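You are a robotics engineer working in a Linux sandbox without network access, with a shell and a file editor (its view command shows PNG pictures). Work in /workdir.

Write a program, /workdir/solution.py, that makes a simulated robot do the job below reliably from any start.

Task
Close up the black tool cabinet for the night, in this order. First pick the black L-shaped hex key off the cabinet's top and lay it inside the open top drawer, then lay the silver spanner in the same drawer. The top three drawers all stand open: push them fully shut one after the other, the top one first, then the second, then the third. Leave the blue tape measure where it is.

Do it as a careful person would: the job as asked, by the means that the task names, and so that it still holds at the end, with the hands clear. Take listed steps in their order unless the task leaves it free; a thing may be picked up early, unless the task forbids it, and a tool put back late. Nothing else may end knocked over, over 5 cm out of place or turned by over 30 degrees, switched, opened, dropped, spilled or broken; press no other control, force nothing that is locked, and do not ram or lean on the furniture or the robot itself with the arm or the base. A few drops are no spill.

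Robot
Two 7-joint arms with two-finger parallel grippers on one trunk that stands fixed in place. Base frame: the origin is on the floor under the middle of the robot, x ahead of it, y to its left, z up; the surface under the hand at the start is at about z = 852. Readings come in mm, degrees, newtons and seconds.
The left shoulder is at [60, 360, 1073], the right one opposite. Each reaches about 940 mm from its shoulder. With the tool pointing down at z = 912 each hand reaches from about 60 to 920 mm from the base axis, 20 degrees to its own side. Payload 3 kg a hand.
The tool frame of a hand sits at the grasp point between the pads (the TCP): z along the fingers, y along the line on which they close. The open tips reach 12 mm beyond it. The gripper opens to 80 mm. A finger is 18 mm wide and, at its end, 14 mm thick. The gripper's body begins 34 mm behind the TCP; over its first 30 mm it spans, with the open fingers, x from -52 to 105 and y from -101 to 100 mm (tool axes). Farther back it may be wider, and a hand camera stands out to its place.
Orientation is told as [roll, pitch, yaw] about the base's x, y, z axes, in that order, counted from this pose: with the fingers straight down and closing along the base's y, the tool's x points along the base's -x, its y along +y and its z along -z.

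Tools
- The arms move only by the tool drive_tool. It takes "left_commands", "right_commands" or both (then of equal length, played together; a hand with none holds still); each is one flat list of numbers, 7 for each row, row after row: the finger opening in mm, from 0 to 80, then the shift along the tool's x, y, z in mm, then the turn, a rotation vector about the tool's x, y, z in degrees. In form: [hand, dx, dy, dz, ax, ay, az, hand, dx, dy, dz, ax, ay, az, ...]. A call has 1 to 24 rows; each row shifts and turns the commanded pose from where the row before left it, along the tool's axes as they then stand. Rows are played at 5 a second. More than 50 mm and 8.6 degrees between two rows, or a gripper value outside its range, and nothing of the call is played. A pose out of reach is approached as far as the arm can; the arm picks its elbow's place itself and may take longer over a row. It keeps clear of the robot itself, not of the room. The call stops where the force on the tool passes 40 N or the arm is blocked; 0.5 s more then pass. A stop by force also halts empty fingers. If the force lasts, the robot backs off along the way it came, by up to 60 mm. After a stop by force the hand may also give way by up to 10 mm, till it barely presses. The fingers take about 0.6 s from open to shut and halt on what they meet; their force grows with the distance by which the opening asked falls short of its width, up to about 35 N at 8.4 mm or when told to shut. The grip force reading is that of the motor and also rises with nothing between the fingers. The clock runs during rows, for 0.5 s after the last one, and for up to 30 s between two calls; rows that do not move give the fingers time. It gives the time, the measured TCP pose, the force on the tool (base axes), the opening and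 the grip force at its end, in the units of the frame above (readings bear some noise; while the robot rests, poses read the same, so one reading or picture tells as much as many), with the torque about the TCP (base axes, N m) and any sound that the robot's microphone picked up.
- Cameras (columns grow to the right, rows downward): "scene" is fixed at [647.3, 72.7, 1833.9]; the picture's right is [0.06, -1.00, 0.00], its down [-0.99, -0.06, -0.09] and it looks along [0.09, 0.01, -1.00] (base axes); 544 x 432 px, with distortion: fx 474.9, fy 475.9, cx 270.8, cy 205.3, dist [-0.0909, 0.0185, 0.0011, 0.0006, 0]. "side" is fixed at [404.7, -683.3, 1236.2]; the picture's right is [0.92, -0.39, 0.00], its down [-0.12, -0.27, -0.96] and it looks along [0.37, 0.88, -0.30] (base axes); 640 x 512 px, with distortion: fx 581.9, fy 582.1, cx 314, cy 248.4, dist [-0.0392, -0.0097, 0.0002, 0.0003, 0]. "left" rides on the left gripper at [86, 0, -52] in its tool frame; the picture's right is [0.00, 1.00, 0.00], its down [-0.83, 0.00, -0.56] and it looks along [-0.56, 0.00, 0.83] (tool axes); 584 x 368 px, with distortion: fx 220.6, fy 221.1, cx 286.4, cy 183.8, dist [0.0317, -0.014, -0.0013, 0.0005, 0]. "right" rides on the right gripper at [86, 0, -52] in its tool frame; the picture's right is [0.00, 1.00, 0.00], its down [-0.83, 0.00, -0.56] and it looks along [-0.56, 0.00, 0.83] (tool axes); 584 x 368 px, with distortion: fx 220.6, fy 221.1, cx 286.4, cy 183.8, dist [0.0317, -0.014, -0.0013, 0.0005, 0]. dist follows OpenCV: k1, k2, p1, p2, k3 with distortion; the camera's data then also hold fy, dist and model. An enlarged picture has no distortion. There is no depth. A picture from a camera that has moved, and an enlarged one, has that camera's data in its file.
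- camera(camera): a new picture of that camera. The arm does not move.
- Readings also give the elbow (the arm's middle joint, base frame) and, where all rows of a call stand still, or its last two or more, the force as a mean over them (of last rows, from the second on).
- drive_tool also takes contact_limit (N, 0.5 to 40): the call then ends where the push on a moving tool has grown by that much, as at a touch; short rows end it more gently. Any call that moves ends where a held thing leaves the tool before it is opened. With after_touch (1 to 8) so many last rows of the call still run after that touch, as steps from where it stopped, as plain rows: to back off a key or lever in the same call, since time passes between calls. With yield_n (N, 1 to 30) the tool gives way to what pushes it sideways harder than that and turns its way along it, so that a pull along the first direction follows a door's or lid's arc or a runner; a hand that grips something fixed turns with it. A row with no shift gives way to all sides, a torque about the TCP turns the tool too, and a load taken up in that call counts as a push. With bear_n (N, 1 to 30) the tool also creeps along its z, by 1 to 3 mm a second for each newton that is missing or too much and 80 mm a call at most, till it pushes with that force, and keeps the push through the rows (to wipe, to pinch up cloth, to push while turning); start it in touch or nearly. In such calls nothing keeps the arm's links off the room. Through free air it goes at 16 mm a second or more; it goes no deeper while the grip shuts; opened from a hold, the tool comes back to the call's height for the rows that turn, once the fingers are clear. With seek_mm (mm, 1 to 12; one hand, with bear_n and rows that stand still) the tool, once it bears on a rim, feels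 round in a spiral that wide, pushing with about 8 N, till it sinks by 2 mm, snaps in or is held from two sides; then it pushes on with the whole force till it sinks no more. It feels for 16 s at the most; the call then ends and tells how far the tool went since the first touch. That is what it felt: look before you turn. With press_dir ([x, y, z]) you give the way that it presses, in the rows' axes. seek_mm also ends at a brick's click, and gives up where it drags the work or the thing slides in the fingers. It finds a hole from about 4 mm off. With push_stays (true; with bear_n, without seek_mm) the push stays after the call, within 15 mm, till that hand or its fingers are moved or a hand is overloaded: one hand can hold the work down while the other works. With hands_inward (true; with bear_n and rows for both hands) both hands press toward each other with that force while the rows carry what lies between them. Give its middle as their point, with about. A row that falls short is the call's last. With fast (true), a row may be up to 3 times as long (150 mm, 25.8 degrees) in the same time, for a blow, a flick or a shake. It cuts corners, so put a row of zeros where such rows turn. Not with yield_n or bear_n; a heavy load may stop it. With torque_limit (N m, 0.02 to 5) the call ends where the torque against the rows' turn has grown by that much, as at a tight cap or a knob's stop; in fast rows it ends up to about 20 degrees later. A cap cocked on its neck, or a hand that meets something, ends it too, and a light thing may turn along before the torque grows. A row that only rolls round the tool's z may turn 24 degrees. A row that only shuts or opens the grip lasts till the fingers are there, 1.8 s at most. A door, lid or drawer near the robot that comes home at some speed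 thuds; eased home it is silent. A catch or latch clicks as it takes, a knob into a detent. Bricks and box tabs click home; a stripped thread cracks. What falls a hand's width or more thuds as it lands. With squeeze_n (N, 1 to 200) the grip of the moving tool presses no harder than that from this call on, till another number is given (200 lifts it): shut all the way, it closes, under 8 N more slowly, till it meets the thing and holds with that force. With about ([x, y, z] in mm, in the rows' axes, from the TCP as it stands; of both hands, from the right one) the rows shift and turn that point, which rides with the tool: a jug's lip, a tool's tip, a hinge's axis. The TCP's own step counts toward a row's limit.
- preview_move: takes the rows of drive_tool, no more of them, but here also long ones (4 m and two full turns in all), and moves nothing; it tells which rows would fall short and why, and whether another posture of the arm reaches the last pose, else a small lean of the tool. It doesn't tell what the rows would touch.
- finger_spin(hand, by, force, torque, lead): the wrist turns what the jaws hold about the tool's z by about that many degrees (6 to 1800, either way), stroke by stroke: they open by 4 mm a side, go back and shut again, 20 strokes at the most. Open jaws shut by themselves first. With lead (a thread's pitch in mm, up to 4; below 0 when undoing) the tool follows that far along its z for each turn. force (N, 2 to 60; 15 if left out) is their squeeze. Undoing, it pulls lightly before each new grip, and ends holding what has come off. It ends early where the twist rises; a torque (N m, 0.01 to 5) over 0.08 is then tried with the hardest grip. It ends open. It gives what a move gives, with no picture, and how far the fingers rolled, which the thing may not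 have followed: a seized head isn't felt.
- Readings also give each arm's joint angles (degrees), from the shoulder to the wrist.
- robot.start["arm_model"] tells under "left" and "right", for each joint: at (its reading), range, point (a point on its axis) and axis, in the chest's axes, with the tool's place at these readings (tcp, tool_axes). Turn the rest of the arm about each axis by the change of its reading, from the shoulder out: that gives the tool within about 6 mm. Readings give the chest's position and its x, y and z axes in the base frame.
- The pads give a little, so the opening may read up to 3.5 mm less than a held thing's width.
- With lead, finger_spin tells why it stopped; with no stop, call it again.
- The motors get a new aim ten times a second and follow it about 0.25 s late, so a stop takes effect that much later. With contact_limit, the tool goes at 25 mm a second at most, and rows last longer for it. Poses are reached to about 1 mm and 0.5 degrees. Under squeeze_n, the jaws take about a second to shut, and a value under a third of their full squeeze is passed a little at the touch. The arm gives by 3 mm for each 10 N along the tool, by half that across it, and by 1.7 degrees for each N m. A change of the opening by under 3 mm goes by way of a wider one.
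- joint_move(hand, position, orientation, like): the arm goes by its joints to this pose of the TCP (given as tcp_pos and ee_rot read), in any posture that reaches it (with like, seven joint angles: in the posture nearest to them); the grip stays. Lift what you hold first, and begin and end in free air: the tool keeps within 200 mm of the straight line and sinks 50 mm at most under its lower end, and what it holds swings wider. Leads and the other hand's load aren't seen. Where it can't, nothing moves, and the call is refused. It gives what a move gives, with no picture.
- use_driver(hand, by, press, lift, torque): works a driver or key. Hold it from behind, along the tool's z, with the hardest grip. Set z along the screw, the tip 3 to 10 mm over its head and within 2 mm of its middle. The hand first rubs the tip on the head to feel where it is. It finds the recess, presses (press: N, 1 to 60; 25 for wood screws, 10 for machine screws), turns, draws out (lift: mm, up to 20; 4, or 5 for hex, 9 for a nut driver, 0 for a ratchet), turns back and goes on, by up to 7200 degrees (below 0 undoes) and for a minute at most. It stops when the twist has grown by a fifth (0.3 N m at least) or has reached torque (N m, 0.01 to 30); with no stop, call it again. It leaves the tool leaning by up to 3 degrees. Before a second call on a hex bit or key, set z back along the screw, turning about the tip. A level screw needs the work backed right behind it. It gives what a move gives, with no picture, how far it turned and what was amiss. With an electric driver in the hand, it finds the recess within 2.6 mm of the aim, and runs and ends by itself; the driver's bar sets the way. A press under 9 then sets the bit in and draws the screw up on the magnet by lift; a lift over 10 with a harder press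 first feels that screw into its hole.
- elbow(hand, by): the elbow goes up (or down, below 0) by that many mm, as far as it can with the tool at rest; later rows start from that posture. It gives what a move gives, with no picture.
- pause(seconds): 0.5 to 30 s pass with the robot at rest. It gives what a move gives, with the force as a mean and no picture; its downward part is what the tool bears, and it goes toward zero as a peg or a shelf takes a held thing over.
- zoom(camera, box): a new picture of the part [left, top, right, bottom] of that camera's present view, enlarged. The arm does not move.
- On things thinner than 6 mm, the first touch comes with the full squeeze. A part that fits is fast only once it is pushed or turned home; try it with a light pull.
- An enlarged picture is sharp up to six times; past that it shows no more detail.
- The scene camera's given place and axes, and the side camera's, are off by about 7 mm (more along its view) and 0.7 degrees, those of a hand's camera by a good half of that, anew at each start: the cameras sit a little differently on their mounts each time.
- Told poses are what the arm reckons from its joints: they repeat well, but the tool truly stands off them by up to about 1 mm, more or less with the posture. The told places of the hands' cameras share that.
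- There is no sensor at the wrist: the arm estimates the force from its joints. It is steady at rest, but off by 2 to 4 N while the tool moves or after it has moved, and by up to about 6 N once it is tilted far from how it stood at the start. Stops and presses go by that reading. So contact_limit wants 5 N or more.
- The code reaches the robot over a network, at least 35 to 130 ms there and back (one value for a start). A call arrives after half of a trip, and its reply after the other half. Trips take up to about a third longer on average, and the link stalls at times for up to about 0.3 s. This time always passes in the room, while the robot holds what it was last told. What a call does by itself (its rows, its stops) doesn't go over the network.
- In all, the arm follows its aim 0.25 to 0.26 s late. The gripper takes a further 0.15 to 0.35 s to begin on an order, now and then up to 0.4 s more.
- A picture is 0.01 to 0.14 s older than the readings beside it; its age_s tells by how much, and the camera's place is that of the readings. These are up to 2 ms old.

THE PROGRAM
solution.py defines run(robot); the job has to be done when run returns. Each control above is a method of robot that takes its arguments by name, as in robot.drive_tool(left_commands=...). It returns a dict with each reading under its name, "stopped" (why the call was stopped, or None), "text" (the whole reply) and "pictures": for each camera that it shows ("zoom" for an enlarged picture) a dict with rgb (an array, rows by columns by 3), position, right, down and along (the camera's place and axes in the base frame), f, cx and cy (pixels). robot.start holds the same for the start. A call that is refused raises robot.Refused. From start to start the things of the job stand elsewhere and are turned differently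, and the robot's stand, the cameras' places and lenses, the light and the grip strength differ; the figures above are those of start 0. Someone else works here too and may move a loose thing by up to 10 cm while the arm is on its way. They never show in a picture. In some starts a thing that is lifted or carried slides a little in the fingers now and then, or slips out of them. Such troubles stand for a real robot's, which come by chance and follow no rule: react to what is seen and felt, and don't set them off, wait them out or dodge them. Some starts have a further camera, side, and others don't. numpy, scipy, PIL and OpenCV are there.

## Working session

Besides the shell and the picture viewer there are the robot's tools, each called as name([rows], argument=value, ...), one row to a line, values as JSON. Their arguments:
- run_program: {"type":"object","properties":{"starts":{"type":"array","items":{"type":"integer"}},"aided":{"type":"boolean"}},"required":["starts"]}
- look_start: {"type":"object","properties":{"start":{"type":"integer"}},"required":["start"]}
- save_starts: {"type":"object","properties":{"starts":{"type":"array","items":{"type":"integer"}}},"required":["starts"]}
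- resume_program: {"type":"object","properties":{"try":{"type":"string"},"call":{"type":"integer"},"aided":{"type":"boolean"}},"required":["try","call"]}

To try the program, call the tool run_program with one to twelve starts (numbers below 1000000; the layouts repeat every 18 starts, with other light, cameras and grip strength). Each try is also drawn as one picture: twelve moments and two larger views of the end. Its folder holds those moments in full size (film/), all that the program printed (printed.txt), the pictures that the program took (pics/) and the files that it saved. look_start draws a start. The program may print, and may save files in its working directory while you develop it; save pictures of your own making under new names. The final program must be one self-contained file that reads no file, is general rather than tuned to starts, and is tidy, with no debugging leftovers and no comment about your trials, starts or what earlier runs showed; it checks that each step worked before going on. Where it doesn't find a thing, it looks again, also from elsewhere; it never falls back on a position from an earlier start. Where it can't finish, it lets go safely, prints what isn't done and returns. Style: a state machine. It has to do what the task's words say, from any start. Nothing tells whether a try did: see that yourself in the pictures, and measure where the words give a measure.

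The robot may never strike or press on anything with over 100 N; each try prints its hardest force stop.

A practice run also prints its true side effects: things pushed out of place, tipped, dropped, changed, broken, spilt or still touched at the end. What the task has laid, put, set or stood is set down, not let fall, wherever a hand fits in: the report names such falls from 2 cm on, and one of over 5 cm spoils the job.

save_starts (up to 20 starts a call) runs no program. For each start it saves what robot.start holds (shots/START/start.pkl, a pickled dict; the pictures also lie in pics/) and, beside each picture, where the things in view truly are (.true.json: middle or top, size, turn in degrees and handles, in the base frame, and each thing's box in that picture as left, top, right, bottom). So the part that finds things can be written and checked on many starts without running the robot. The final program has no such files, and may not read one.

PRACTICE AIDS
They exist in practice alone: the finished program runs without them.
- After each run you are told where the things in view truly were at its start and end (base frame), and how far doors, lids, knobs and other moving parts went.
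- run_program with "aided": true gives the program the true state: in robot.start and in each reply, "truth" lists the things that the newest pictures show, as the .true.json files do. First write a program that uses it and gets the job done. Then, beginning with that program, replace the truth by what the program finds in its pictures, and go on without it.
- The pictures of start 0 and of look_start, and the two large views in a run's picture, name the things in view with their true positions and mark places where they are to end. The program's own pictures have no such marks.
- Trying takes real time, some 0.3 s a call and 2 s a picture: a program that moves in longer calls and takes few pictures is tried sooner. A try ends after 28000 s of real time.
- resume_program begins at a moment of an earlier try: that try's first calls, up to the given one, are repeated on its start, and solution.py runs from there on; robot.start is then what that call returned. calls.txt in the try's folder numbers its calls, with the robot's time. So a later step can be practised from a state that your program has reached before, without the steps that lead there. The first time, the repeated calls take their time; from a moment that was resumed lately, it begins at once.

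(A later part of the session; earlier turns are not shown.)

```bash
cd /workdir/dev; cat src/30_view.py src/32_survey.py src/34_things.py
```

```text
# ---------------------------------------------------------------- pictures

FINGER_HULL = np.array([(x, y, z) for x in (-11.0, 11.0) for y, z in ((-1, 13), (15, 13), (-1, -7), (33, -24), (40, -40), (8, -40))])
FINGER_EDGES = np.array([[(9.0, 8.9, 7.6), (9.0, 9.0, -4.3)], [(6.1, 7.7, -5.2), (-7.5, 8.0, -5.0)],
                         [(9.0, 13.7, -4.2), (9.0, 13.6, 7.7)], [(10.0, 24.5, -21.1), (10.0, 15.5, -7.8)],
                         [(-10.0, 8.9, -6.1), (-10.0, 13.8, -15.7)]])


def cut(start, end, length=40.0):
    """A straight edge in short pieces, each with its two ends."""
    stops = np.linspace(start, end, max(1, int(np.linalg.norm(np.subtract(end, start)[:3]) / length)) + 1)
    return np.stack([stops[:-1], stops[1:]], axis=1)


class View:
    """One picture with its camera's data. The mount is that camera's error: a shift and a turn in its own axes."""

    def __init__(self, camera, picture, mount):
        self.camera, self.mount = camera, mount
        self.rgb = np.asarray(picture["rgb"], np.float32)
        self.grey = self.rgb.mean(axis=2)
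        self.free = np.pad(np.ones(np.subtract(self.grey.shape, 4), np.float32), 2)
        self.position = np.array(picture["position"], float)
        self.axes = np.array([picture[name] for name in ("right", "down", "along")], float)
        self.focal = np.array([picture["f"], picture.get("fy", picture["f"])])
        self.centre = np.array([picture["cx"], picture["cy"]])
        self.lens = np.zeros(5) if picture.get("dist") is None else np.array(picture["dist"], float)
        self.fingers = np.empty((0, 2, 3))

    def project(self, points, mount=None):
        """The pixels of points in the base frame; far off the picture for those that the lens can't see."""
        mount = self.mount if mount is None else mount
        local = ((points - self.position) @ self.axes.T - mount[:3]) @ Rotation.from_rotvec(mount[3:], degrees=True).as_matrix()
        x, y = (local[..., i] / np.maximum(local[..., 2], 1e-3) for i in (0, 1))
        k1, k2, p1, p2, _ = self.lens
        r2 = np.minimum(x * x + y * y, 3.0)
        x, y = np.clip(x, -9.0, 9.0), np.clip(y, -9.0, 9.0)
        radial = 1.0 + k1 * r2 + k2 * r2 * r2 + 2.0 * (p1 * y + p2 * x) * (r2 < 3.0)
        return self.centre + self.focal * np.stack([x * radial + p2 * r2, y * radial + p1 * r2], axis=-1)

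    def outline(self, points, margin):
        """A mask of the hull of some points, widened by a few pixels."""
        mask = np.zeros_like(self.free)
        points = points[(points - self.position) @ self.axes[2] > 10.0]
        if len(points):
            hull = cv2.convexHull(np.round(self.project(points)).astype(np.int32))
            cv2.fillConvexPoly(mask, hull, 1.0)
            cv2.polylines(mask, [hull], True, 1.0, 2 * margin + 1)
        return mask

    def show_fingers(self, position, axes, gap):
        """Note where the camera's own fingers are: they hide things, and when wide open their edges are landmarks."""
        for side in (-1.0, 1.0):
            self.free *= 1.0 - self.outline(position + ((FINGER_HULL + (0.0, gap / 2, 0.0)) * (1.0, side, 1.0)) @ axes.T, 3)
        if gap > 70.0:
            edges = np.concatenate([cut(*edge, 4.0) for edge in FINGER_EDGES + (0.0, gap / 2, 0.0)])
            self.fingers = position + np.r_[edges[:, ::-1], edges * (1.0, -1.0, 1.0)] @ axes.T

    def without(self, cabinet, things):
        """The same view with these things masked out."""
        view = copy.copy(self)
        for part in (part for thing in things for part in thing.corners().reshape(-1, 8, 3)):
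            view.free = view.free * (1.0 - self.outline(cabinet.to_base(part), 3))
        return view

    def hide(self, spheres):
        """Mask out parts of the robot."""
        depths = (spheres[:, :3] - self.position) @ self.axes[2]
        for pixel, depth, radius in zip(self.project(spheres[:, :3]), depths, spheres[:, 3]):
            if depth > radius:
                slant = np.hypot(1.0, np.linalg.norm((pixel - self.centre) / self.focal))
                cv2.circle(self.free, np.round(pixel).astype(int).tolist(), int(self.focal[0] * min(slant, 2.0) * (radius + 12.0) / depth), 0.0, -1)


def sample(image, pixels):
    pixels = np.asarray(pixels, np.float32)
    return cv2.remap(image, pixels.reshape(len(pixels), -1, 2), None, cv2.INTER_LINEAR).reshape(pixels.shape[:-1] + image.shape[2:])


class Chart:
    """A square of a level plane, cut into cells; its rows are counted along the first axis."""

    def __init__(self, middle, reach, cell):
        self.middle, self.cell, self.half = np.asarray(middle, float), cell, int(reach / cell)
        steps = np.arange(-self.half, self.half + 1) * cell
        self.places = self.middle + np.stack(np.meshgrid(steps, steps, indexing="ij"), axis=-1)

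    def points(self, z):
        return np.dstack([self.places, np.full(self.places.shape[:2], z)])

    def slopes(self, layer, known, blur, most):
        """A layer's gradient per mm, cut off at a given size, and zero where the layer isn't known."""
        known = (known > 0.99).astype(np.float32)
        smooth = cv2.GaussianBlur(layer * known, (0, 0), blur) / (cv2.GaussianBlur(known, (0, 0), blur) + 1e-6)
        slopes = np.dstack(np.gradient(smooth, self.cell)) * cv2.erode(known, np.ones((3, 3)))[..., None]
        return (slopes * most / np.maximum(np.linalg.norm(slopes, axis=2, keepdims=True), most)).astype(np.float32)

    def turned(self, layer, yaw):
        """The layer with its rows counted along another direction."""
        return cv2.warpAffine(layer, cv2.getRotationMatrix2D((self.half, self.half), -yaw, 1.0), layer.shape[:2])

    def turned_slopes(self, slopes, yaw):
        along, across = cv2.split(self.turned(slopes, yaw))
        c, s = float(np.cos(np.radians(yaw))), float(np.sin(np.radians(yaw)))
        return c * along + s * across, c * across - s * along

    def mean(self, layer, x0, x1, y0, y1):
        """For each cell, the layer's mean over a rectangle placed from that cell."""
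        size = [2 * round(abs(high - low) / self.cell / 2) + 1 for low, high in ((y0, y1), (x0, x1))]
        return self.offset(cv2.blur(layer, size, borderType=cv2.BORDER_CONSTANT), (x0 + x1) / 2, (y0 + y1) / 2)

    def offset(self, layer, x, y):
        """For each cell, the layer's value so far from it."""
        return cv2.warpAffine(layer, np.array([[1.0, 0.0, -y / self.cell], [0.0, 1.0, -x / self.cell]]), layer.shape)

    def peak(self, layer, yaw):
        """The highest value of a turned layer, and its place."""
        index = np.unravel_index(layer.argmax(), layer.shape)
        return float(layer[index]), self.middle + turn((np.array(index) - self.half) * self.cell, yaw)


def search_cabinet(view):
    """The cabinet's rough place in a picture from above: a dark top with a drawer before it. Gives (score, cabinet)."""
    chart, light = Chart((600.0, 0.0), 1150.0, 6.0), np.log(cv2.GaussianBlur(view.grey, (0, 0), 1.0) + 8.0)
    top, low = (view.project(chart.points(z)) for z in (RIM_Z, HANDLE_Z - 5.0))
    top_slopes, low_slopes = (chart.slopes(sample(light, pixels), sample(view.free, pixels), 0.9, 0.025) / 0.025 for pixels in (top, low))
    darkest = np.percentile(light[view.free > 0.5], 20)
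    dark = ((1.0 - np.clip((sample(light, top) - darkest - 0.25) / 0.12, 0.0, 4.0)) * sample(view.free, top)).astype(np.float32)
    best = (-np.inf, None)
    for yaw in np.arange(-90.0, 91.0, 1.5):
        (along, across), (low_along, low_across) = (chart.turned_slopes(slopes, yaw) for slopes in (top_slopes, low_slopes))
        handle = chart.mean(-low_along, 0.0, 0.0, -HALF_HANDLE, HALF_HANDLE)
        score = (chart.mean(along, DEPTH, DEPTH, -HALF_WIDTH, HALF_WIDTH)
                 + 0.5 * chart.mean(along, RIM, RIM, -HALF_DRAWER, HALF_DRAWER)
                 + cv2.dilate(handle, np.ones((75, 1)), anchor=(0, 74))
                 + 2.0 * chart.mean(chart.turned(dark, yaw), 10.0, DEPTH - 10.0, 10.0 - HALF_WIDTH, HALF_WIDTH - 10.0))
        for side in (-1, 1):
            score += side * (0.8 * chart.mean(across, 0.0, DEPTH, side * HALF_WIDTH, side * HALF_WIDTH)
                             + 0.3 * chart.mean(low_across, -100.0, 0.0, side * HALF_DRAWER, side * HALF_DRAWER))
            score -= 0.2 * chart.mean(along, 0.0, 0.0, side * (HALF_WIDTH - 25.0), side * HALF_WIDTH)
        value, at = chart.peak(score, yaw)
        if value > best[0]:
            best = value, Cabinet(at, yaw)
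    return best


def measure_opening(view, cabinet, index):
    """How far a drawer is out, from where its dark inside ends at the bright handle; 0 if no inside shows, None if it is hidden."""
    eye, z = cabinet.from_base(view.position), HANDLE_Z + 4.0 - index * DRAWER_STEP
    overhangs = [(0.0, RIM_Z)] + [(-HANDLE, HANDLE_Z - upper * DRAWER_STEP - down) for upper in range(index) for down in (0.0, LIP)]
    covered = max(0.0, *((eye[0] - a) * (eye[2] - z) / (eye[2] - height) - eye[0] for a, height in overhangs))
    outs = np.arange(covered + 12.0, 460.0)
    pixels = view.project(cabinet.to_base(np.stack(np.broadcast_arrays(-outs[:, None], np.arange(-280.0, 281.0, 5.0), z), axis=-1)))
    seen = sample(view.free, pixels) > 0.99
    light = np.ma.median(np.ma.array(sample(view.grey, pixels) + 8.0, mask=~seen), axis=1).filled(np.nan)
    light[seen.sum(axis=1) < 15] = np.nan
    if light[0] > 2.4 * np.percentile(view.grey + 8.0, 10):
        return 0.0
    for i in range(len(outs) - 32):
        if np.isnan(light[i:i + 9]).any():
            break
        if light[i + 8] > 1.7 * light[i]:
            return outs[i + np.nanargmax(light[i + 2:i + 31] - light[i:i + 29])] + 1.0 + HANDLE_ROOT
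    return None


class Survey:
    """Fits the cabinet's place, its top drawer's opening and the cameras' mounts to the edges in the pictures."""

    SPREAD = np.array([80.0, 80.0, 6.0, 80.0, 4.0, 4.0, 9.0, 0.45, 0.45, 0.45] + [2.5, 2.5, 5.0, 0.25, 0.25, 0.25] * 2)
    MOUNTS = {"scene": slice(4, 10), "left": slice(10, 16), "right": slice(16, 22)}
    BLEED = 0.27                          # pixels by which a bright side spreads into a dark one

    def __init__(self):
        self.state, self.guess, self.doubt, self.marks = np.zeros(22), np.zeros(22), self.SPREAD, []

    def mount(self, camera):
        return self.state[self.MOUNTS[camera]]

    def begin(self, cabinet):
        self.guess[:4] = *cabinet.at, cabinet.yaw, cabinet.out[0]
        self.state[:], self.marks = self.guess, []

    def cabinet(self):
        """The cabinet as fitted; the lower drawers, which the top one hides, are taken to be as far out."""
        return Cabinet(self.state[:2].copy(), self.state[2], [self.state[3]] * 3)

    def edges(self, view, with_drawer):
        """The cabinet's edges in sight, in pieces that have their brighter side to the right.

        A point's fourth number tells whether it moves with the drawer, and its fifth whether the edge
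        is plain enough to be measured; the others only help to tell the plain ones from their neighbours.
        """
        eye, out, lines = self.cabinet().from_base(view.position), self.state[3], []
        middle = np.array([DEPTH / 2, 0.0, 0.0, 0.0, 0.0])
        for facing in (0.0, 90.0, 180.0, 270.0):
            reach, half = (HALF_WIDTH, DEPTH / 2) if facing % 180.0 else (DEPTH / 2, HALF_WIDTH)
            inside = reach - RIM - turn(eye - middle[:3], -facing)[0]
            band = view.focal[0] * (RIM_Z - TOP_Z) * inside / (inside ** 2 + (eye[2] - TOP_Z) ** 2)
            from_afar = view.camera == "scene"
            ridges = [(reach - RIM - 0.7, TOP_Z, -1.0, 1.0)] if band > 2.5 else []
            if band > 2.5 or (from_afar and band > 0.5):
                ridges.append((reach - RIM, RIM_Z - 1.0, 1.0, 0.0))
            if facing != 180.0 and inside > 0.0:
                ridges.append((reach - 0.5, RIM_Z - 1.5, 1.0, float(from_afar and band <= 2.5)))
            if facing == 180.0 and from_afar and inside < -90.0:
                ridges.append((reach - 0.5, RIM_Z - 1.5, -1.0, 1.0))
            lines += [middle + turn([(x, end * way * (half - 20.0), z, 0.0, plain) for end in (-1, 1)], facing)
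                      for x, z, way, plain in ridges]
        inner = -10.0 - max(eye[0], 0.0) * (RIM_Z - WALL_Z) / (eye[2] - RIM_Z)
        if with_drawer and inner > 70.0 - out:
            lines += [[(a, side * HALF_DRAWER, WALL_Z, 0.0, 1.0) for a in (inner, 30.0 - out)[::side]]
                      for side in (-1, 1) if side * eye[1] < HALF_DRAWER - 15.0]
        if with_drawer and inner > 10.0 - out and (view.camera == "scene" or eye[0] > PANEL - out):
            ridges = [(HANDLE_ROOT, PANEL_Z, 1.0), (PANEL - 3.0, PANEL_Z, 0.0)] if eye[0] > PANEL - out else [(HANDLE_ROOT, HANDLE_Z, 1.0)]
            lines += [[(a, b, z, 1.0, plain) for b in (290.0, -290.0)] for a, z, plain in ridges]
        return np.concatenate([cut(*line) for line in lines])

    @staticmethod
    def placed(points, state):
        """Points in the base frame; those of the fingers, which have three numbers, are so already."""
        if points.shape[-1] == 3:
            return points
        return turn(points[..., :3] - points[..., 3:4] * (state[3], 0.0, 0.0), state[2]) + (*state[:2], 0.0)

    def across(self, view, points, normals):
        """Where points lie in the picture, measured along their normals, and how that changes with the state."""
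        def at(state):
            return (view.project(self.placed(points, state), state[self.MOUNTS[view.camera]]) * normals).sum(axis=1)

        here, rates = at(self.state), np.zeros((len(points), len(self.state)))
        for i in np.r_[0:4, self.MOUNTS[view.camera]]:
            rates[:, i] = (at(self.state + 0.01 * np.eye(len(self.state))[i]) - here) / 0.01
        return here, rates

    def match(self, view, pieces, ranges):
        """Mark edges in a picture, near where the best of all changes of the state within the ranges puts them."""
        on_cabinet, ends, rows = pieces.shape[-1] > 3, self.placed(pieces, self.state), np.arange(len(pieces))
        pixels = view.project(ends[:, :1] + np.linspace(0.05, 0.95, 10)[:, None] * np.diff(ends, axis=1))
        runs = pixels[:, -1] - pixels[:, 0]
        normals, offsets = unit(np.c_[-runs[:, 1], runs[:, 0]] + 1e-9), np.arange(-80, 81) / 2
        grid = pixels[:, :, None] + offsets[:, None] * normals[:, None, None]
        profile = cv2.GaussianBlur(sample(view.grey, grid).mean(axis=1), (7, 1), 1.2) + 8.0
        free = cv2.erode(sample(view.free if on_cabinet else np.ones_like(view.free), grid).min(axis=1), np.ones((1, 9))) > 0.99
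        slope = np.gradient(profile, axis=1) * free * (np.linalg.norm(runs, axis=1) > 3.0)[:, None]
        support = cv2.GaussianBlur(np.clip(slope / np.sqrt(profile), -0.2, 1.2).astype(np.float32), (13, 1), 2.0)
        here, rates = self.across(view, pieces.mean(axis=1), normals)
        changes = np.stack(np.meshgrid(*(np.linspace(-reach, reach, count) for reach, count in ranges.values())), axis=-1)
        tried = np.clip(np.round(2.0 * changes.reshape(-1, len(ranges)) @ rates[:, list(ranges)].T).astype(np.int16) + 80, 6, 154)
        window = tried[support[rows, tried].sum(axis=1).argmax()][:, None] + np.arange(-5, 6)
        peak = window[rows, slope[rows[:, None], window].argmax(axis=1)]
        before, top, after = (slope[rows, peak + step] for step in (-1, 0, 1))
        found = (top > 0.035 * profile[rows, peak]) & (top > before) & (top >= after) & (np.minimum(before, after) > 0.0)
        if on_cabinet:
            found &= pieces[:, 0, 4] > 0.5
        target = here + self.BLEED + offsets[peak] + 0.25 * (before - after) / np.minimum(before - 2.0 * top + after, -1e-6)
        spread = np.hypot(0.6, (7.0 if view.camera == "scene" else 2.0) * np.linalg.norm(rates[:, :2], axis=1))
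        if found.any():
            self.marks.append((view, *(each[found] for each in (pieces.mean(axis=1), normals, target, spread))))

    def solve(self):
        """Fit the state to all marks, heeding stray ones less and less."""
        if not self.marks:
            return
        here, rates, target, spread = (np.concatenate(part) for part in zip(*((*self.across(*mark[:3]), *mark[3:]) for mark in self.marks)))
        weights = spread ** -2.0
        for tolerance in (6.0, 3.0, 1.5, 1.0, 0.7, 0.7, 0.7):
            system = rates.T @ (weights[:, None] * rates) + np.diag(self.SPREAD ** -2.0)
            change = np.linalg.solve(system, rates.T @ (weights * (target - here)) + (self.guess - self.state) / self.SPREAD ** 2)
            weights = spread ** -2.0 / (1.0 + ((target - here - rates @ change) / (tolerance * spread)) ** 2) ** 2
        self.state += change
        self.doubt = np.sqrt(np.diag(np.linalg.inv(system)))

    def add(self, view, leeway, with_drawer=False):
        """Take in a picture in which the cabinet may be off by the leeway."""
        first, kept = self.MOUNTS[view.camera].start, len(self.marks)
        for share in (1.0, 0.2):
            del self.marks[kept:]
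            if len(view.fingers):
                self.match(view, view.fingers, {i: (3.5 * share * max(self.doubt[i], 0.4), 21) for i in range(first, first + 3)})
                if share == 1.0:
                    self.solve()
            count = 2 * int(np.clip(leeway * share / 3.0, 3.0, 11.0)) + 1
            ranges = {0: (leeway * share, count), 1: (leeway * share, count), 2: (0.06 * leeway * share, 7)}
            if with_drawer:
                ranges[3] = (min(leeway, 20.0) * share, 11)
            if view.camera == "scene":
                ranges[first + 2] = (20.0 * share, 5)
            self.match(view, self.edges(view, with_drawer), ranges)
            self.solve()


class Stencil:
    """How a flat thing looks from above: strokes (x0, y0, x1, y1, radius) less holes, brighter or darker than the ground."""

    def __init__(self, shape, strokes, holes, tone, mirrors, least):
        self.shape, self.tone, self.mirrors, self.least = shape, tone, mirrors, least
        points = np.stack(np.meshgrid(np.arange(-100.0, 115.0), np.arange(-50.0, 51.0)), axis=-1).reshape(-1, 2)
        distances = np.array([self.distance(points, stroke) for stroke in strokes])
        outside = np.max([distances.min(axis=0), *(-self.distance(points, hole) for hole in holes)], axis=0)
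        near = outside < 6.0
        self.points, self.zones, self.inside = points[near], distances.argmin(axis=0)[near], outside[near] < 0.0
        x0, y0, x1, y1, _ = np.array(strokes)[self.zones].T
        self.left = (x1 - x0) * (self.points[:, 1] - y0) > (y1 - y0) * (self.points[:, 0] - x0)
        self.weights = np.where(self.inside, 1.0 / self.inside.sum(), -1.0 / (~self.inside).sum())

    @staticmethod
    def distance(points, stroke):
        offsets, run = points - stroke[:2], np.subtract(stroke[2:4], stroke[:2])
        share = np.clip(offsets @ run / max(run @ run, 1.0), 0.0, 1.0)
        return np.linalg.norm(offsets - share[:, None] * run, axis=1) - stroke[4]

    def candidates(self, chart, layer, z):
        """The few places where the stencil fits best on a coarse grid."""
        coarse, half, found = cv2.pyrDown(layer), 50, []
        for mirror, yaw in itertools.product(self.mirrors, np.arange(0.0, 360.0, 5.0)):
            cells = np.round(turn((self.points - self.shape.balance) * (1.0, mirror), yaw) / (2.0 * chart.cell)).astype(int) + half
            kernel = np.zeros((2 * half + 1, 2 * half + 1), np.float32)
            np.add.at(kernel, tuple(cells.T), self.weights)
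            fit = cv2.filter2D(coarse, -1, kernel, borderType=cv2.BORDER_CONSTANT)
            row, column = np.unravel_index(fit.argmax(), fit.shape)
            at = chart.places[2 * row, 2 * column] - turn(np.multiply(self.shape.balance, (1.0, mirror)), yaw)
            found.append(Thing(self.shape, at, yaw, z, mirror, float(fit.max())))
        best = []
        for thing in sorted(found, key=lambda each: -each.score):
            if len(best) < 5 and all(thing.apart(other) > 20.0 for other in best):
                best.append(thing)
        return best

    def settle(self, chart, layer, known, thing, needed):
        """Fit a candidate closely, and score it by the contrast of its strokes, the faintest above all.

        Gives None unless the needed share of the strokes is in sight.
        """
        def values(image, change):
            there = thing.moved(thing.middle, change[:2], change[2])
            return sample(image, ((there.spot(self.points) - chart.places[0, 0]) / chart.cell)[None, :, ::-1])[0]

        def misfit(change):
            return 1e-3 * self.least * (change @ change) - values(layer, change) @ weights

        weights = self.weights * values(known, np.zeros(3))
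        change = minimize(misfit, np.zeros(3), method="Nelder-Mead",
                          options={"initial_simplex": np.r_[[[-0.5] * 3], 2.0 * np.eye(3)], "xatol": 0.1, "fatol": 1.0}).x
        tones, seen, contrasts = values(layer, change), values(known, change) > 0.9, []
        for zone in range(self.zones.max() + 1):
            body, ground = (self.zones == zone) & self.inside, (self.zones == zone) & ~self.inside
            flanks = [ground & side for side in (self.left, ~self.left) if (ground & side).any()]
            if seen[body].mean() > 0.4 and all(seen[flank].mean() > 0.2 for flank in flanks):
                contrasts.append(tones[body & seen].mean() - max(tones[flank & seen].mean() for flank in flanks))
        share = len(contrasts) / (self.zones.max() + 1)
        if share < needed:
            return None
        settled = thing.moved(thing.middle, change[:2], change[2])
        settled.score = share ** (2.0 * needed) * (min(contrasts) + np.mean(contrasts)) / (2.0 * self.least)
        return settled

    def layers(self, view, cabinet, chart, z):
        """By how much each cell of a surface differs from the ground in the thing's way, and which cells are in sight."""
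        points = chart.points(z + 5.0)
        pixels = view.project(cabinet.to_base(points))
        known = ((sample(view.free, pixels) > 0.99) & cabinet.shows(points, cabinet.from_base(view.position))).astype(np.float32)
        light = np.log(sample(cv2.GaussianBlur(view.grey, (0, 0), 0.7), pixels) + 6.0)
        filled = np.where(known > 0.0, light, cv2.blur(light * known, (61, 61)) / (cv2.blur(known, (61, 61)) + 1e-3))
        ground = cv2.medianBlur(np.clip(60.0 * (filled - 1.5), 0.0, 255.0).astype(np.uint8), 51 if self.tone > 0 else 27) / 60.0 + 1.5
        return (np.clip(self.tone * (light - ground), 0.0, 0.7 if self.tone > 0 else 0.4) * known).astype(np.float32), known

    def find(self, view, cabinet, z, middle, reach):
        """The best match on a surface round a place, or None; a score of 1 is just credible."""
        chart = Chart(middle, reach, 1.0)
        layer, known = self.layers(view, cabinet, chart, z)
        if known.sum() < 2000.0:
            return None
        matches = (self.settle(chart, layer, known, thing, 0.6) for thing in self.candidates(chart, layer, z))
        return max(filter(None, matches), key=lambda thing: thing.score, default=None)

    def has_left(self, view, cabinet, thing):
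        """Whether a picture shows that the thing no longer lies where it did."""
        chart = Chart(thing.middle, 125.0, 1.0)
        there = self.settle(chart, *self.layers(view, cabinet, chart, thing.z), thing, 0.2)
        return there is not None and (there.score < 1.0 or there.apart(thing) > 6.0)


STENCILS = {
    KEY: Stencil(KEY, ((0, 0, 50, 0, 4.6), (50, 0, 100, 0, 4.6), (0, 8, 0, 36, 4.6)), (), -1.0, (1.0, -1.0), 0.05),
    SPANNER: Stencil(SPANNER, ((-76, 0, -76, 0, 11.0), (-64, 0, -4, 0, 5.8), (-4, 0, 56, 0, 6.8), (73, 0, 73, 0, 15.0)),
                     ((-76, 0, -76, 0, 6.3), (77, 0, 95, 0, 6.5)), 1.0, (1.0,), 0.15)}


def draw_tape(chart, z, eye, tape):
    """The tape measure's blue side discs and button, as an eye sees them against a level plane."""
    def drum(*rings):
        angles = np.radians(np.arange(0.0, 360.0, 20.0))
        return [(radius * np.cos(angle) - 2.5, side * y, 33.0 + radius * np.sin(angle)) for radius, y in rings for angle in angles]

    side, image = np.sign(turn(eye[:2] - tape.at, -tape.yaw)[1]), np.zeros(chart.places.shape[:2], np.float32)
    for blue, points in ((1.0, drum((25.5, -15.0), (24.5, -18.0))), (0.0, drum((26.0, -15.0), (32.5, -10.0), (32.5, 10.0), (26.0, 15.0))),
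                         (1.0, drum((25.5, 15.0), (24.5, 18.0))), (0.3, drum((14.0, 18.0))),
                         (1.0, [(x, y, height) for x, height in ((13.0, 66.0), (24.0, 66.0), (29.0, 56.0)) for y in (-7.0, 7.0)])):
        points = turn(points, tape.yaw) + (*tape.at, tape.z)
        places = eye[:2] + (points[:, :2] - eye[:2]) * (z - eye[2]) / (points[:, 2:] - eye[2])
        cells = np.round(16.0 * (places - chart.places[0, 0]) / chart.cell).astype(np.int32)
        cv2.fillConvexPoly(image, cv2.convexHull(cells[:, ::-1].copy()), blue, shift=4)
    return cv2.GaussianBlur(image, (0, 0), 1.2)


def find_tape(view, cabinet):
    """The tape measure on the cabinet's top; a score of 1 is just credible."""
    z, eye, chart = TOP_Z + 45.0, cabinet.from_base(view.position), Chart((DEPTH / 2, 0.0), HALF_WIDTH, 3.0)
    colours = np.log(cv2.GaussianBlur(view.rgb, (0, 0), 0.8) + 12.0)
    blue = colours[..., 2] - (colours[..., 0] + colours[..., 1]) / 2
    pixels = view.project(cabinet.to_base(chart.points(z)))
    known = (sample(view.free, pixels) > 0.99) & (np.abs(chart.places[..., 0] - DEPTH / 2) < DEPTH / 2)
    if known.sum() < 300 or eye[2] < z + 60.0:
        return None
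    blue = (np.clip((blue - np.median(sample(blue, pixels)[known]) - 0.12) / 0.25, 0.0, 1.0) * view.free).astype(np.float32)
    mass, at = chart.peak(cv2.blur(sample(blue, pixels) * known, (19, 19)), 0.0)
    if mass < 0.03:
        return None
    tape = Thing(TAPE, at, 0.0)
    for angles in (np.arange(0.0, 360.0, 10.0), np.arange(-20.0, 21.0, 4.0)):
        wide, close, fits = Chart(tape.at, 135.0, 1.5), Chart(tape.at, 99.0, 1.5), []
        seen = sample(blue, view.project(cabinet.to_base(wide.points(z))))
        for yaw in tape.yaw + angles:
            fit = cv2.matchTemplate(seen, draw_tape(close, z, eye, Thing(TAPE, tape.at, yaw)), cv2.TM_CCORR_NORMED)
            shift = (np.array(np.unravel_index(fit.argmax(), fit.shape)) - wide.half + close.half) * wide.cell
            fits.append(Thing(TAPE, tape.at + shift, yaw, score=float(fit.max()) / 0.6))
        tape = max(fits, key=lambda each: each.score)
    return tape
```

```bash
cd /workdir/dev; cat src/40_rig.py src/45_eyes.py src/50_job.py harness.py
```

```text
# ---------------------------------------------------------------- moving

class Rig:
    """The robot's calls, with poses in the cabinet's frame."""

    def __init__(self, robot):
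        self.robot = robot
        self.now = dict(robot.start)
        self.opening = {hand: 80.0 for hand in HANDS}
        self.refer_to(Cabinet(np.zeros(2), 0.0))

    def refer_to(self, cabinet):
        self.cabinet = cabinet
        self.arms = {hand: Arm(hand, self.robot.start, cabinet) for hand in HANDS}

    def call(self, name, **arguments):
        reply = getattr(self.robot, name)(**arguments)
        self.now.update(reply)
        return reply

    def rest(self, seconds=0.5):
        self.call("pause", seconds=seconds)

    def frame(self, hand):
        """The measured TCP and tool axes in the base frame."""
        turned = Rotation.from_euler("xyz", self.now[f"{hand}_ee_rot"], degrees=True)
        return np.array(self.now[f"{hand}_tcp_pos"], float), turned.as_matrix() @ TOOL_DOWN

    def pose(self, hand):
        position, axes = self.frame(hand)
        yaw, pitch = np.degrees([np.arctan2(-axes[0, 1], axes[1, 1]), np.arctan2(axes[2, 0], -axes[2, 2])])
        pose = np.array([*self.cabinet.from_base(position), yaw - self.cabinet.yaw, pitch])
        return self.arms[hand].unwound(pose, self.joints(hand)[6])

    def joints(self, hand):
        return np.array(self.now[f"{hand}_joint angles"], float)

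    def gap(self, hand):
        return self.now[f"{hand}_finger_gap"]

    def force(self, hand):
        return turn(self.now[f"{hand}_wrist_force"], -self.cabinet.yaw)

    def spheres(self, hand):
        """The whole arm as it stands, in the base frame."""
        spheres = np.r_[self.arms[hand].links(self.joints(hand)), carried(np.r_[BODY, finger_spheres(self.gap(hand))], self.pose(hand))]
        return np.c_[self.cabinet.to_base(spheres[:, :3]), spheres[:, 3]]

    def rows(self, hand, poses):
        position, axes = self.frame(hand)
        rows = []
        for pose in poses:
            to_position, to_axes = self.cabinet.to_base(pose[:3]), turn(tool_axes(pose).T, self.cabinet.yaw).T
            rows.append([self.opening[hand], *((to_position - position) @ axes),
                         *Rotation.from_matrix(axes.T @ to_axes).as_rotvec(degrees=True)])
            position, axes = to_position, to_axes
        return np.array(rows)

    def reaches(self, hand, waypoints):
        """Whether the robot itself expects to get along this way."""
        for step in (120.0, 250.0, 2000.0):
            rows = self.rows(hand, between([self.pose(hand), *waypoints], step, step / 4))
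            if len(rows) <= 24:
                break
        try:
            reply = self.robot.preview_move(**{f"{hand}_commands": rows.ravel().tolist()})
        except self.robot.Refused:
            return True
        return "fall short" not in reply["text"]

    def follow(self, hand, poses, **options):
        """Drive through the poses, one a row; tells why it stopped early, else None."""
        rows = self.rows(hand, poses)
        for part in np.array_split(rows, -(-len(rows) // 24)):
            stopped = self.call("drive_tool", **{f"{hand}_commands": part.ravel().tolist()}, **options)["stopped"]
            if stopped:
                return stopped
        return None

    def move(self, hand, waypoints, step=35.0, turn_step=7.0, **options):
        return self.follow(hand, between([self.pose(hand), *waypoints], step, turn_step), **options)

    def swing(self, hand, pose, swivel):
        """Go to a nearby pose by the joints, which settles where the elbow is."""
        joints = self.arms[hand].posture(pose, swivel)
        if joints is not None:
            axes = turn(tool_axes(pose).T, self.cabinet.yaw).T
            try:
                return self.call("joint_move", hand=hand, position=self.cabinet.to_base(pose[:3]).tolist(), like=joints.tolist(),
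                                 orientation=Rotation.from_matrix(axes @ TOOL_DOWN).as_euler("xyz", degrees=True).tolist())["stopped"]
            except self.robot.Refused:
                pass
        return self.move(hand, [pose])

    def miss(self, hand, pose):
        """How far the hand is from a pose, a degree counted as 2 mm."""
        error = self.pose(hand) - pose
        return float(np.linalg.norm([*error[:3], 2.0 * wrap(error[3]), 2.0 * error[4]]))

    def trim(self, hand, pose, within=1.8):
        """Let the arm come to rest and take out what it lacks of a pose; False if it is far off."""
        for _ in range(2):
            self.rest()
            if not within < self.miss(hand, pose) < 25.0:
                break
            self.move(hand, [pose], step=4.0, turn_step=2.0)
        return self.miss(hand, pose) < 4.0

    def grip(self, hand, opening):
        if opening != self.opening[hand]:
            self.opening[hand] = float(opening)
            self.call("drive_tool", **{f"{hand}_commands": [self.opening[hand], 0, 0, 0, 0, 0, 0] * 3})

    def touch_down(self, hand, pose):
        """Lower the hand gently till it touches something; gives its height over the pose then."""
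        if not self.move(hand, [shifted(pose, z=4.0)], step=4.0, contact_limit=8.0):
            self.move(hand, [shifted(pose, z=-6.0)], step=0.7, contact_limit=5.0)
        self.rest()
        return self.pose(hand)[2] - pose[2]


class Eyes:
    """Takes pictures and keeps what they showed: the cabinet's place and where the things lie."""

    def __init__(self, rig):
        self.rig, self.survey, self.things = rig, Survey(), {}
        self.scene = self.view("scene", rig.robot.start["pictures"]["scene"])

    def view(self, camera, picture):
        view = View(camera, picture, self.survey.mount(camera))
        for hand in HANDS:
            if hand == camera:
                view.show_fingers(*self.rig.frame(hand), self.rig.gap(hand))
            else:
                view.hide(self.rig.spheres(hand))
        return view

    def look(self, camera):
        return self.view(camera, self.rig.robot.camera(camera=camera)["pictures"][camera])

    def close_up(self, a0, a1, z):
        """The scene camera's enlarged picture of a stretch of the cabinet, over its whole width."""
        corners = np.array([(a, b, z) for a in (a0, a1) for b in (-HALF_WIDTH, HALF_WIDTH)])
        pixels = np.clip(self.scene.project(self.rig.cabinet.to_base(corners)), 0.0, self.scene.grey.shape[::-1])
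        low, high = pixels.min(axis=0).astype(int), pixels.max(axis=0).astype(int)
        if (high - low).min() < 40:
            return self.look("scene")
        return self.view("scene", self.rig.robot.zoom(camera="scene", box=[*low.tolist(), *high.tolist()])["pictures"]["zoom"])

    def measure(self, view, leeway, with_drawer=False):
        """Refine the cabinet's place from a picture."""
        self.survey.add(view.without(self.rig.cabinet, self.things.values()), leeway, with_drawer)
        self.rig.refer_to(self.survey.cabinet())

    def others(self, shape):
        return [thing for thing in self.things.values() if thing.shape is not shape]

    def scan(self, view, wanted, z, middle, reach):
        """Search a surface round a place for a thing, and note any others that show; tells whether it is there."""
        cabinet = self.rig.cabinet
        if z == TOP_Z:
            tape, old = find_tape(view, cabinet), self.things.get(TAPE)
            if tape and tape.score > (1.3 if old else 1.0) and (not old or np.linalg.norm(tape.at - old.at) > 30.0):
                self.things[TAPE] = tape
        found = False
        for shape in (SPANNER, KEY):
            old = self.things.get(shape)
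            if shape is wanted or not old or old.z == z:
                brighter = [thing for thing in self.others(shape) if thing.shape is not KEY]
                thing = STENCILS[shape].find(view.without(cabinet, brighter), cabinet, z, middle, reach)
                if thing and thing.score > (1.0 if shape is wanted else 1.6):
                    self.things[shape], found = thing, found or shape is wanted
        return found


# ---------------------------------------------------------------- the job

class State(Enum):
    LOCATE = auto()        # find the cabinet from above
    SURVEY = auto()        # measure it closely with a hand's camera
    SEEK = auto()          # find the next thing
    APPROACH = auto()      # plan how to take it, and go over it
    AIM = auto()           # look at it again and come down to just above it
    SLIDE = auto()         # draw it to where the fingers can take it
    PINCH = auto()         # take hold of it
    CARRY = auto()         # lift it and bring it over the drawer
    RECOVER = auto()       # look where it went after it slipped
    LAY = auto()           # set it down and let go
    CONFIRM = auto()       # see that it lies in the drawer
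    SHUT = auto()          # push the next drawer home
    INSPECT = auto()       # withdraw and see that all is shut
    GIVE_UP = auto()
    END = auto()


class Job:
    """The state machine. Each state has a method of its name, which returns the next state."""

    VISITS = {State.LOCATE: 3, State.SURVEY: 3, State.SEEK: 8, State.SHUT: 4, State.INSPECT: 3}

    def __init__(self, robot):
        self.rig = Rig(robot)
        self.eyes = Eyes(self.rig)
        self.to_lay, self.to_shut = [KEY, SPANNER], [0, 1, 2]
        self.at_work, self.touch, self.failed = set(HANDS), None, []
        self.visits, self.misses, self.doubted = Counter(), 0, None

    def run(self):
        state = State.LOCATE
        while state is not State.END:
            self.visits[state] += 1
            if self.visits[state] > self.VISITS.get(state, 14):
                state = State.GIVE_UP
            try:
                state = getattr(self, state.name.lower())()
            except self.rig.robot.Refused as refusal:
                print("The robot refused a call:", refusal)
                state = State.END if state is State.GIVE_UP else State.GIVE_UP
        left = ([f"the {shape.name} isn't laid in the drawer" for shape in self.to_lay]
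                + [f"the {DRAWERS[index]} drawer isn't shut" for index in self.to_shut])
        print("Not done: " + "; ".join(left) + "." if left else "Done: both tools lie in the top drawer and the drawers are shut.")

    # ------------------------------------------------------------ shared steps

    def planner(self, without=None):
        return Planner(self.rig.cabinet, self.rig.arms, self.eyes.others(without), self.failed)

    def next_step(self):
        self.touch, self.failed, self.misses = None, [], 0
        self.visits = Counter({State.INSPECT: self.visits[State.INSPECT]})
        if self.to_lay:
            return State.APPROACH if self.to_lay[0] in self.eyes.things else State.SEEK
        return State.SHUT if self.to_shut else State.INSPECT

    def glide(self, hand, waypoints, swivel):
        """Go along a way by the joints; tells why it stopped early, else None."""
        for pose, lean in self.planner().hops(hand, self.rig.pose(hand), waypoints, swivel):
            stopped = self.rig.swing(hand, pose, lean)
            if stopped:
                return stopped
        return None

    def park(self, hands):
        for hand in sorted(self.at_work & set(hands)):
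            planner = self.planner()
            pose = planner.parking(hand)
            way = planner.route(hand, self.rig.pose(hand), pose, self.rig.opening[hand])
            if not self.glide(hand, way, (planner.elbow(hand, [pose]) or (0.0,))[0]):
                self.at_work.discard(hand)
            self.rig.rest()

    def travel(self, hand, pose, swivel, opening):
        """Bring an empty hand to a pose, with the other one out of its way; tells whether it got there."""
        self.park(set(HANDS) - {hand})
        self.at_work.add(hand)
        way = self.planner().route(hand, self.rig.pose(hand), pose, max(opening, self.rig.opening[hand]))
        self.rig.grip(hand, min(opening, self.rig.opening[hand]))
        stopped = self.glide(hand, way, swivel)
        self.rig.grip(hand, opening)
        return not stopped and self.rig.trim(hand, pose)

    def withdraw(self, hand):
        """Lift the empty hand off the surface under it, and open it for a clear view."""
        lifted = shifted(self.rig.pose(hand), z=HOVER_UP)
        self.rig.move(hand, [lifted, backed(lifted, HOVER_BACK)], step=12.0)
        self.rig.grip(hand, 80.0)
        self.rig.rest()

    def choose(self, like=None):
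        """A pinch for the next thing if there is one, else a slide; one like the given touch is preferred."""
        thing = self.eyes.things[self.to_lay[0]]
        planner = self.planner(without=thing.shape)
        for options in (planner.picks, planner.slides)[:2 if thing.z == TOP_Z else 1]:
            touches = (like and options(thing, like)) or options(thing)
            if touches:
                return touches[0]
        return None

    def holding(self):
        return self.touch.width - 5.0 < self.rig.gap(self.touch.hand) < self.touch.width + 4.0

    # ------------------------------------------------------------ finding the cabinet and the things

    def locate(self):
        self.rig.refer_to(search_cabinet(self.eyes.scene)[1])
        self.park(HANDS)
        self.eyes.scene = view = self.eyes.look("scene")
        score, cabinet = search_cabinet(view)
        cabinet.out[0] = measure_opening(view, cabinet, 0)
        if score < 2.5 or cabinet.out[0] is None:
            return State.LOCATE
        self.eyes.survey.begin(cabinet)
        self.eyes.measure(view, 20.0, with_drawer=True)
        return State.SURVEY

    def survey(self):
        """Look back over the front rim at the drawer."""
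        stands = self.planner().stands((hand, np.array([a, b, TRAVEL_Z - 10.0, -SIDE[hand] * yaw, 0.0])) for hand in HANDS
                                       for a, yaw in ((0.0, 155.0), (30.0, 125.0)) for b in (-240.0, -150.0, -50.0, 50.0, 150.0, 240.0))
        for hand, pose, swivel in stands[self.visits[State.SURVEY] - 1:][:1]:
            if self.travel(hand, pose, swivel, 80.0):
                self.eyes.measure(self.eyes.look(hand), 25.0, with_drawer=True)
                if self.eyes.survey.doubt[3] < 2.0:
                    return State.SEEK
        return State.SURVEY

    def seek(self):
        """Search the whole top and the drawer: from above and, where that didn't serve, with a hand's camera."""
        wanted, out = self.to_lay[0], self.rig.cabinet.out[0]
        surfaces = ((TOP_Z, 0.0, DEPTH), (FLOOR_Z, -out, 0.0))
        self.misses += 1
        if self.misses % 2:
            self.park(HANDS)
            for z, a0, a1 in surfaces:
                if self.eyes.scan(self.eyes.close_up(a0, a1, z), wanted, z, ((a0 + a1) / 2, 0.0), HALF_WIDTH):
                    return State.APPROACH
            return State.SEEK
        for a, b in ((130.0, 190.0), (130.0, 0.0), (130.0, -190.0), (-130.0, -150.0), (-130.0, 150.0)):
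            stands = (stand for back in (0.0, 60.0, 120.0) for stand in self.planner().stands(
                (hand, np.array([a - back, b, TRAVEL_Z + 20.0, yaw, 34.0])) for hand in HANDS for yaw in (135.0, 180.0, 225.0)))
            for hand, pose, swivel in itertools.islice(stands, 1):
                if self.travel(hand, pose, swivel, 80.0):
                    view = self.eyes.look(hand)
                    self.eyes.measure(view, 8.0)
                    if any(self.eyes.scan(view, wanted, z, (a + 50.0, b), 260.0) for z, _, _ in surfaces):
                        return State.APPROACH
        return State.SEEK

    # ------------------------------------------------------------ laying a thing in the drawer

    def approach(self):
        self.touch = touch = self.choose()
        if touch is None:
            if self.eyes.things[self.to_lay[0]].z == FLOOR_Z:
                print(f"The {self.to_lay.pop(0).name} slipped into the drawer and lies where the hand can't take it up again.")
                return self.next_step()
            self.failed = []
            return State.SEEK
        if self.travel(touch.hand, touch.hover, touch.swivel, 80.0):
            return State.AIM
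        self.failed.append(touch)
        return State.APPROACH

    def aim(self):
        hand, old = self.touch.hand, self.eyes.things[self.to_lay[0]]
        view = self.eyes.look(hand)
        self.eyes.measure(view, 8.0)
        if not self.eyes.scan(view, old.shape, old.z, old.middle, 200.0):
            return State.SEEK
        self.misses, touch = 0, self.choose(like=self.touch)
        if touch is None or not touch.resembles(self.touch):
            return State.APPROACH
        self.touch = touch
        if not self.rig.reaches(hand, [*touch.approach, *touch.way]):
            self.failed.append(touch)
            return State.APPROACH
        self.rig.grip(hand, touch.opening)
        if self.rig.move(hand, touch.approach[:3], step=12.0, turn_step=4.0) or not self.rig.trim(hand, touch.above):
            self.failed.append(touch)
        elif self.doubted and self.doubted.apart(touch.thing) < 3.0:
            return State.PINCH if touch.width else State.SLIDE
        elif STENCILS[old.shape].has_left(self.eyes.look(hand).without(self.rig.cabinet, self.eyes.others(old.shape)), self.rig.cabinet, touch.thing):
            self.doubted = touch.thing
        else:
            return State.PINCH if touch.width else State.SLIDE
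        self.rig.move(hand, [touch.hover], step=12.0)
        self.rig.grip(hand, 80.0)
        self.rig.rest()
        return State.AIM

    def slide(self):
        touch, hand = self.touch, self.touch.hand
        height = self.rig.touch_down(hand, touch.pose)
        if -5.5 < height < 4.0:
            self.rig.move(hand, [shifted(touch.pose, z=height - 1.0)])
            self.rig.move(hand, [shifted(touch.way[0], z=height - 1.0)], step=6.0, turn_step=2.0, contact_limit=20.0)
            self.rig.rest()
            end = self.rig.pose(hand)
            self.eyes.things[touch.thing.shape] = touch.thing.moved(touch.pose[:2], end[:2] - touch.pose[:2], end[3] - touch.pose[3])
        self.withdraw(hand)
        return State.AIM

    def pinch(self):
        touch, hand = self.touch, self.touch.hand
        height = self.rig.touch_down(hand, touch.pose)
        if height < 2.8:
            self.rig.move(hand, [shifted(touch.pose, z=height + 1.0)])
            self.rig.grip(hand, 0.0)
            self.rig.rest()
            if self.holding():
                return State.CARRY
            self.rig.grip(hand, touch.opening)
        self.withdraw(hand)
        return State.AIM

    def carry(self):
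        touch, hand = self.touch, self.touch.hand
        stopped = self.rig.move(hand, touch.way[:1], step=6.0)
        if not stopped and self.holding():
            stopped = self.glide(hand, touch.way[1:-1], touch.swivel)
        if not stopped and self.holding():
            self.rig.trim(hand, touch.way[-2])
        if not self.holding():
            return State.RECOVER
        return State.GIVE_UP if stopped else State.LAY

    def recover(self):
        hand, shape = self.touch.hand, self.to_lay[0]
        del self.eyes.things[shape]
        place = self.rig.pose(hand)[:2]
        self.rig.grip(hand, self.touch.width + RELEASE)
        self.withdraw(hand)
        view = self.eyes.look(hand)
        found = any(self.eyes.scan(view, shape, z, place, 230.0) for z in (TOP_Z, FLOOR_Z)[::1 if place[0] > 0.0 else -1])
        return State.APPROACH if found else State.SEEK

    def lay(self):
        touch, hand, berth = self.touch, self.touch.hand, self.touch.way[-1]
        height = self.rig.touch_down(hand, berth)
        if not self.holding():
            return State.RECOVER
        if height > 15.0:
            self.rig.move(hand, [touch.way[-2]], step=10.0)
            return State.LAY
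        self.rig.move(hand, [shifted(berth, z=height + 1.0)])
        self.rig.grip(hand, touch.width + RELEASE)
        self.rig.move(hand, [touch.way[-2]], step=10.0)
        self.rig.grip(hand, 80.0)
        self.rig.rest()
        laid = touch.thing.moved(touch.pose[:2], berth[:2] - touch.pose[:2], berth[3] - touch.pose[3])
        laid.z = FLOOR_Z
        self.eyes.things[laid.shape] = laid
        return State.CONFIRM

    def confirm(self):
        laid = self.eyes.things[self.to_lay[0]]
        if not self.eyes.scan(self.eyes.look(self.touch.hand), laid.shape, FLOOR_Z, laid.middle, 130.0):
            self.park(HANDS)
            if not self.eyes.scan(self.eyes.close_up(-self.rig.cabinet.out[0], 0.0, FLOOR_Z), laid.shape, FLOOR_Z, laid.middle, 200.0):
                return State.SEEK
        self.to_lay.pop(0)
        return self.next_step()

    # ------------------------------------------------------------ shutting the drawers

    def shut(self):
        index, cabinet = self.to_shut[0], self.rig.cabinet
        if index or self.failed:
            out = measure_opening(self.eyes.look("scene"), cabinet, index) or cabinet.out[index]
            cabinet.out[index:] = [out] * (3 - index)
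        pushes = self.planner().pushes(index, min(self.at_work, default=None))
        if not pushes:
            return State.GIVE_UP
        push, hand = pushes[0], pushes[0].hand
        self.failed.append(push)
        if not self.travel(hand, push.pose(push.length), push.swivel, 0.0) or not self.rig.reaches(hand, push.stations[1:]):
            return State.SHUT
        quick = np.linspace(push.length, 20.0, int(push.length / 15.0) + 2)[1:]
        if not self.rig.follow(hand, [push.pose(out) for out in quick], contact_limit=22.0):
            self.rig.follow(hand, [push.pose(out) for out in np.arange(18.5, -9.0, -1.25)], contact_limit=15.0)
        self.rig.rest()
        end = self.rig.pose(hand)
        left = push.pose(0.0)[0] - end[0]
        self.rig.move(hand, [shifted(end, a=-70.0)], step=12.0)
        self.rig.rest()
        if left > 5.0:
            cabinet.out[index] = left
            return State.SHUT
        cabinet.out[self.to_shut.pop(0)] = 0.0
        return self.next_step()

    def inspect(self):
        self.park(HANDS)
        view = self.eyes.look("scene")
        self.to_shut = [index for index in range(3) if measure_opening(view, self.rig.cabinet, index)]
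        return self.next_step() if self.to_shut else State.END

    def give_up(self):
        """Set down whatever is held on what is under it, and withdraw."""
        if self.touch and self.touch.width and self.rig.opening[self.touch.hand] == 0.0:
            hand = self.touch.hand
            pose = self.rig.pose(hand)
            self.rig.touch_down(hand, shifted(pose, z=FLOOR_Z + tip_drop(pose[4]) - pose[2]))
            self.rig.grip(hand, self.touch.width + RELEASE)
            self.withdraw(hand)
        self.park(HANDS)
        return State.END


def run(robot):
    Job(robot).run()


# ======== development harness
import pickle, time, traceback, builtins
_LOG=[]
def print(*a):
    t=' '.join(map(str,a)); _LOG.append(t)
    if not t.startswith(('  ','==')): builtins.print(t)
def _truth_world(T):
    t=T['top tool cabinet drawer']; yaw=T['top tool cabinet drawer inside']['yaw']+90; a=turn((1.,0),yaw)
    o=(np.array(t['handles'][0][:2])+a*t['now']+np.array(t['centre'][:2])+a*(t['now']-163)+np.array(T['top tool cabinet drawer inside']['top'][:2])+a*(t['now']-253))/3
    return Cabinet(o+31*a,yaw,[220.,100.,100.])
_NAMES={KEY:('large hex key',(50,18)),SPANNER:('spanner',(0,0)),TAPE:('tape measure',(0,0))}
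def _f(v,n=1): return '['+' '.join(f'{x:.{n}f}' for x in v)+']'
class _Log:
    def __init__(s,robot):
        s.r=robot; s.start=robot.start; s.Refused=robot.Refused; s.T={}; s.pics=[]; s.tag=''; s.now=dict(robot.start); s.up(robot.start); s.n=0; s.job=None
        s.cab=_truth_world(s.T) if s.T else None
    def up(s,r):
        for t in r.get('truth',[]): s.T[t['name']]=t
    def __getattr__(s,name):
        def f(**k):
            s.n+=1
            try: r=getattr(s.r,name)(**k)
            except s.Refused as e: print(f'  #{s.n} REFUSED {name} {e}'); raise
            s.up(r); s.now.update({a:b for a,b in r.items() if a not in('pictures','truth')})
            for c,p in r.get('pictures',{}).items():
                j=s.job
                s.pics.append(dict(tag=s.tag,cam=k.get('camera'),pic=p,now={a:b for a,b in s.now.items() if a not in('pictures','truth','arm_model')},T=dict(s.T),seen=[t['name'] for t in r.get('truth',[])],
                    state=j.eyes.survey.state.copy(),out=list(j.rig.cabinet.out),things={t.shape.name:(t.at,t.yaw,t.z,t.mirror) for t in j.eyes.things.values()}))
                print(f'  #{s.n} pic{len(s.pics)-1} {name} {k.get("camera")}')
            if name in('drive_tool','joint_move'):
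                h=k.get('hand') or ('left' if 'left_commands' in k else 'right'); j=s.job; j.rig.now.update(r)
                extra=[l for l in r['text'].split('\n') if not l.startswith(('left','right','t:','chest','stop'))]
                print(f"  #{s.n} t{r['t']:.0f} {h[0]} {'J' if name=='joint_move' else len(k[h+'_commands'])//7} p{_f(j.rig.pose(h))} F{_f(j.rig.force(h),0)} g{r[h+'_finger_gap']} q{_f(r[h+'_joint angles'],0)}",
                      ('dq'+_f(np.array(r[h+'_joint angles'])-k['like'],0)) if 'like' in k else '',(r['stopped'] or '').split(';')[0].replace('the force on the tool','F').replace('(the readings are from after the stop)',''),extra or '')
            if name=='preview_move' and 'every row' not in r['text']: print('  preview',r['text'])
            return r
        return f
def _terr(L,job,t):
    if t is None: return 'None'
    s=f'{t.shape.name} s{t.score:.1f} {_f(t.at,0)} {t.yaw:.0f} z{t.z:.0f}'
    n,off=_NAMES[t.shape]
    if n in L.T:
        r=L.T[n]; c=job.rig.cabinet; y=r['yaw']-c.yaw; r=Thing(t.shape,c.from_base(r['centre'])[:2]-turn(off,y),y)
        s+=f' err{_f(turn(t.middle-r.middle,-r.yaw))} {wrap(t.yaw-r.yaw):.1f}'
    return s
def run(robot):
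    L=_Log(robot); job=L.job=Job(L)
    for st in State:
        if st is State.END: continue
        def wrapped(m=getattr(job,st.name.lower()),st=st):
            L.tag=st.name; print(f'== {st.name} t{L.now["t"]:.0f} call{L.n}'); return m()
        setattr(job,st.name.lower(),wrapped)
    m=job.eyes.measure
    def measure(*a,**k):
        m(*a,**k); c=job.rig.cabinet; S=job.eyes.survey
        print('  CAB',_f([*L.cab.from_base([*c.at,0])[:2],c.yaw-L.cab.yaw,c.out[0]-220]) if L.cab else _f([*c.at,c.yaw,c.out[0]]),'doubt',_f(S.doubt[:4]),[len(x[1]) for x in S.marks[-2:]],_f(S.mount(a[0].camera)))
    job.eyes.measure=measure
    for stc in STENCILS.values():
        def find(*a,f=stc.find): r=f(*a); print('  FIND',_terr(L,job,r)); return r
        def has_left(*a,f=stc.has_left): r=f(*a); print('  HAS_LEFT',r,_terr(L,job,a[2])); return r
        stc.find=find; stc.has_left=has_left
    ft,mo=find_tape,measure_opening
    def _ft(*a): r=ft(*a); print('  FIND',_terr(L,job,r)); return r
    def _mo(*a): r=mo(*a); print('  OPENING',a[2],r); return r
    globals().update(find_tape=_ft,measure_opening=_mo)
    ch=job.choose
    def choose(like=None):
        t0=time.time(); g=ch(like)
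        print('  PLAN',g and f"{'pick' if g.width else 'SLIDE'} {g.hand} {_f(g.pose,0)} sw{g.swivel} open{g.opening} cost{g.cost:.0f} -> {_f(g.way[-1],0)} n{len(g.way)} {time.time()-t0:.1f}s"); return g
    job.choose=choose
    pp=Planner.pushes
    def pushes(*a):
        r=pp(*a); print('  PUSH',r[0] if r else None,r and _f(r[0].pose(0.))); return r
    Planner.pushes=pushes
    td=job.rig.touch_down
    def touch_down(h,p): r=td(h,p); print(f'  TOUCH {r:.1f} F{_f(job.rig.force(h))}'); return r
    job.rig.touch_down=touch_down
    try: job.run()
    except Exception: print(traceback.format_exc())
    finally:
        open('log.txt','w').write('\n'.join(_LOG)); builtins.print(' '.join(l.split()[1][:4] for l in _LOG if l.startswith('==')))
        pickle.dump(dict(start={a:b for a,b in robot.start.items() if a!='pictures'},pics=L.pics),open('pics.pkl','wb'))
```

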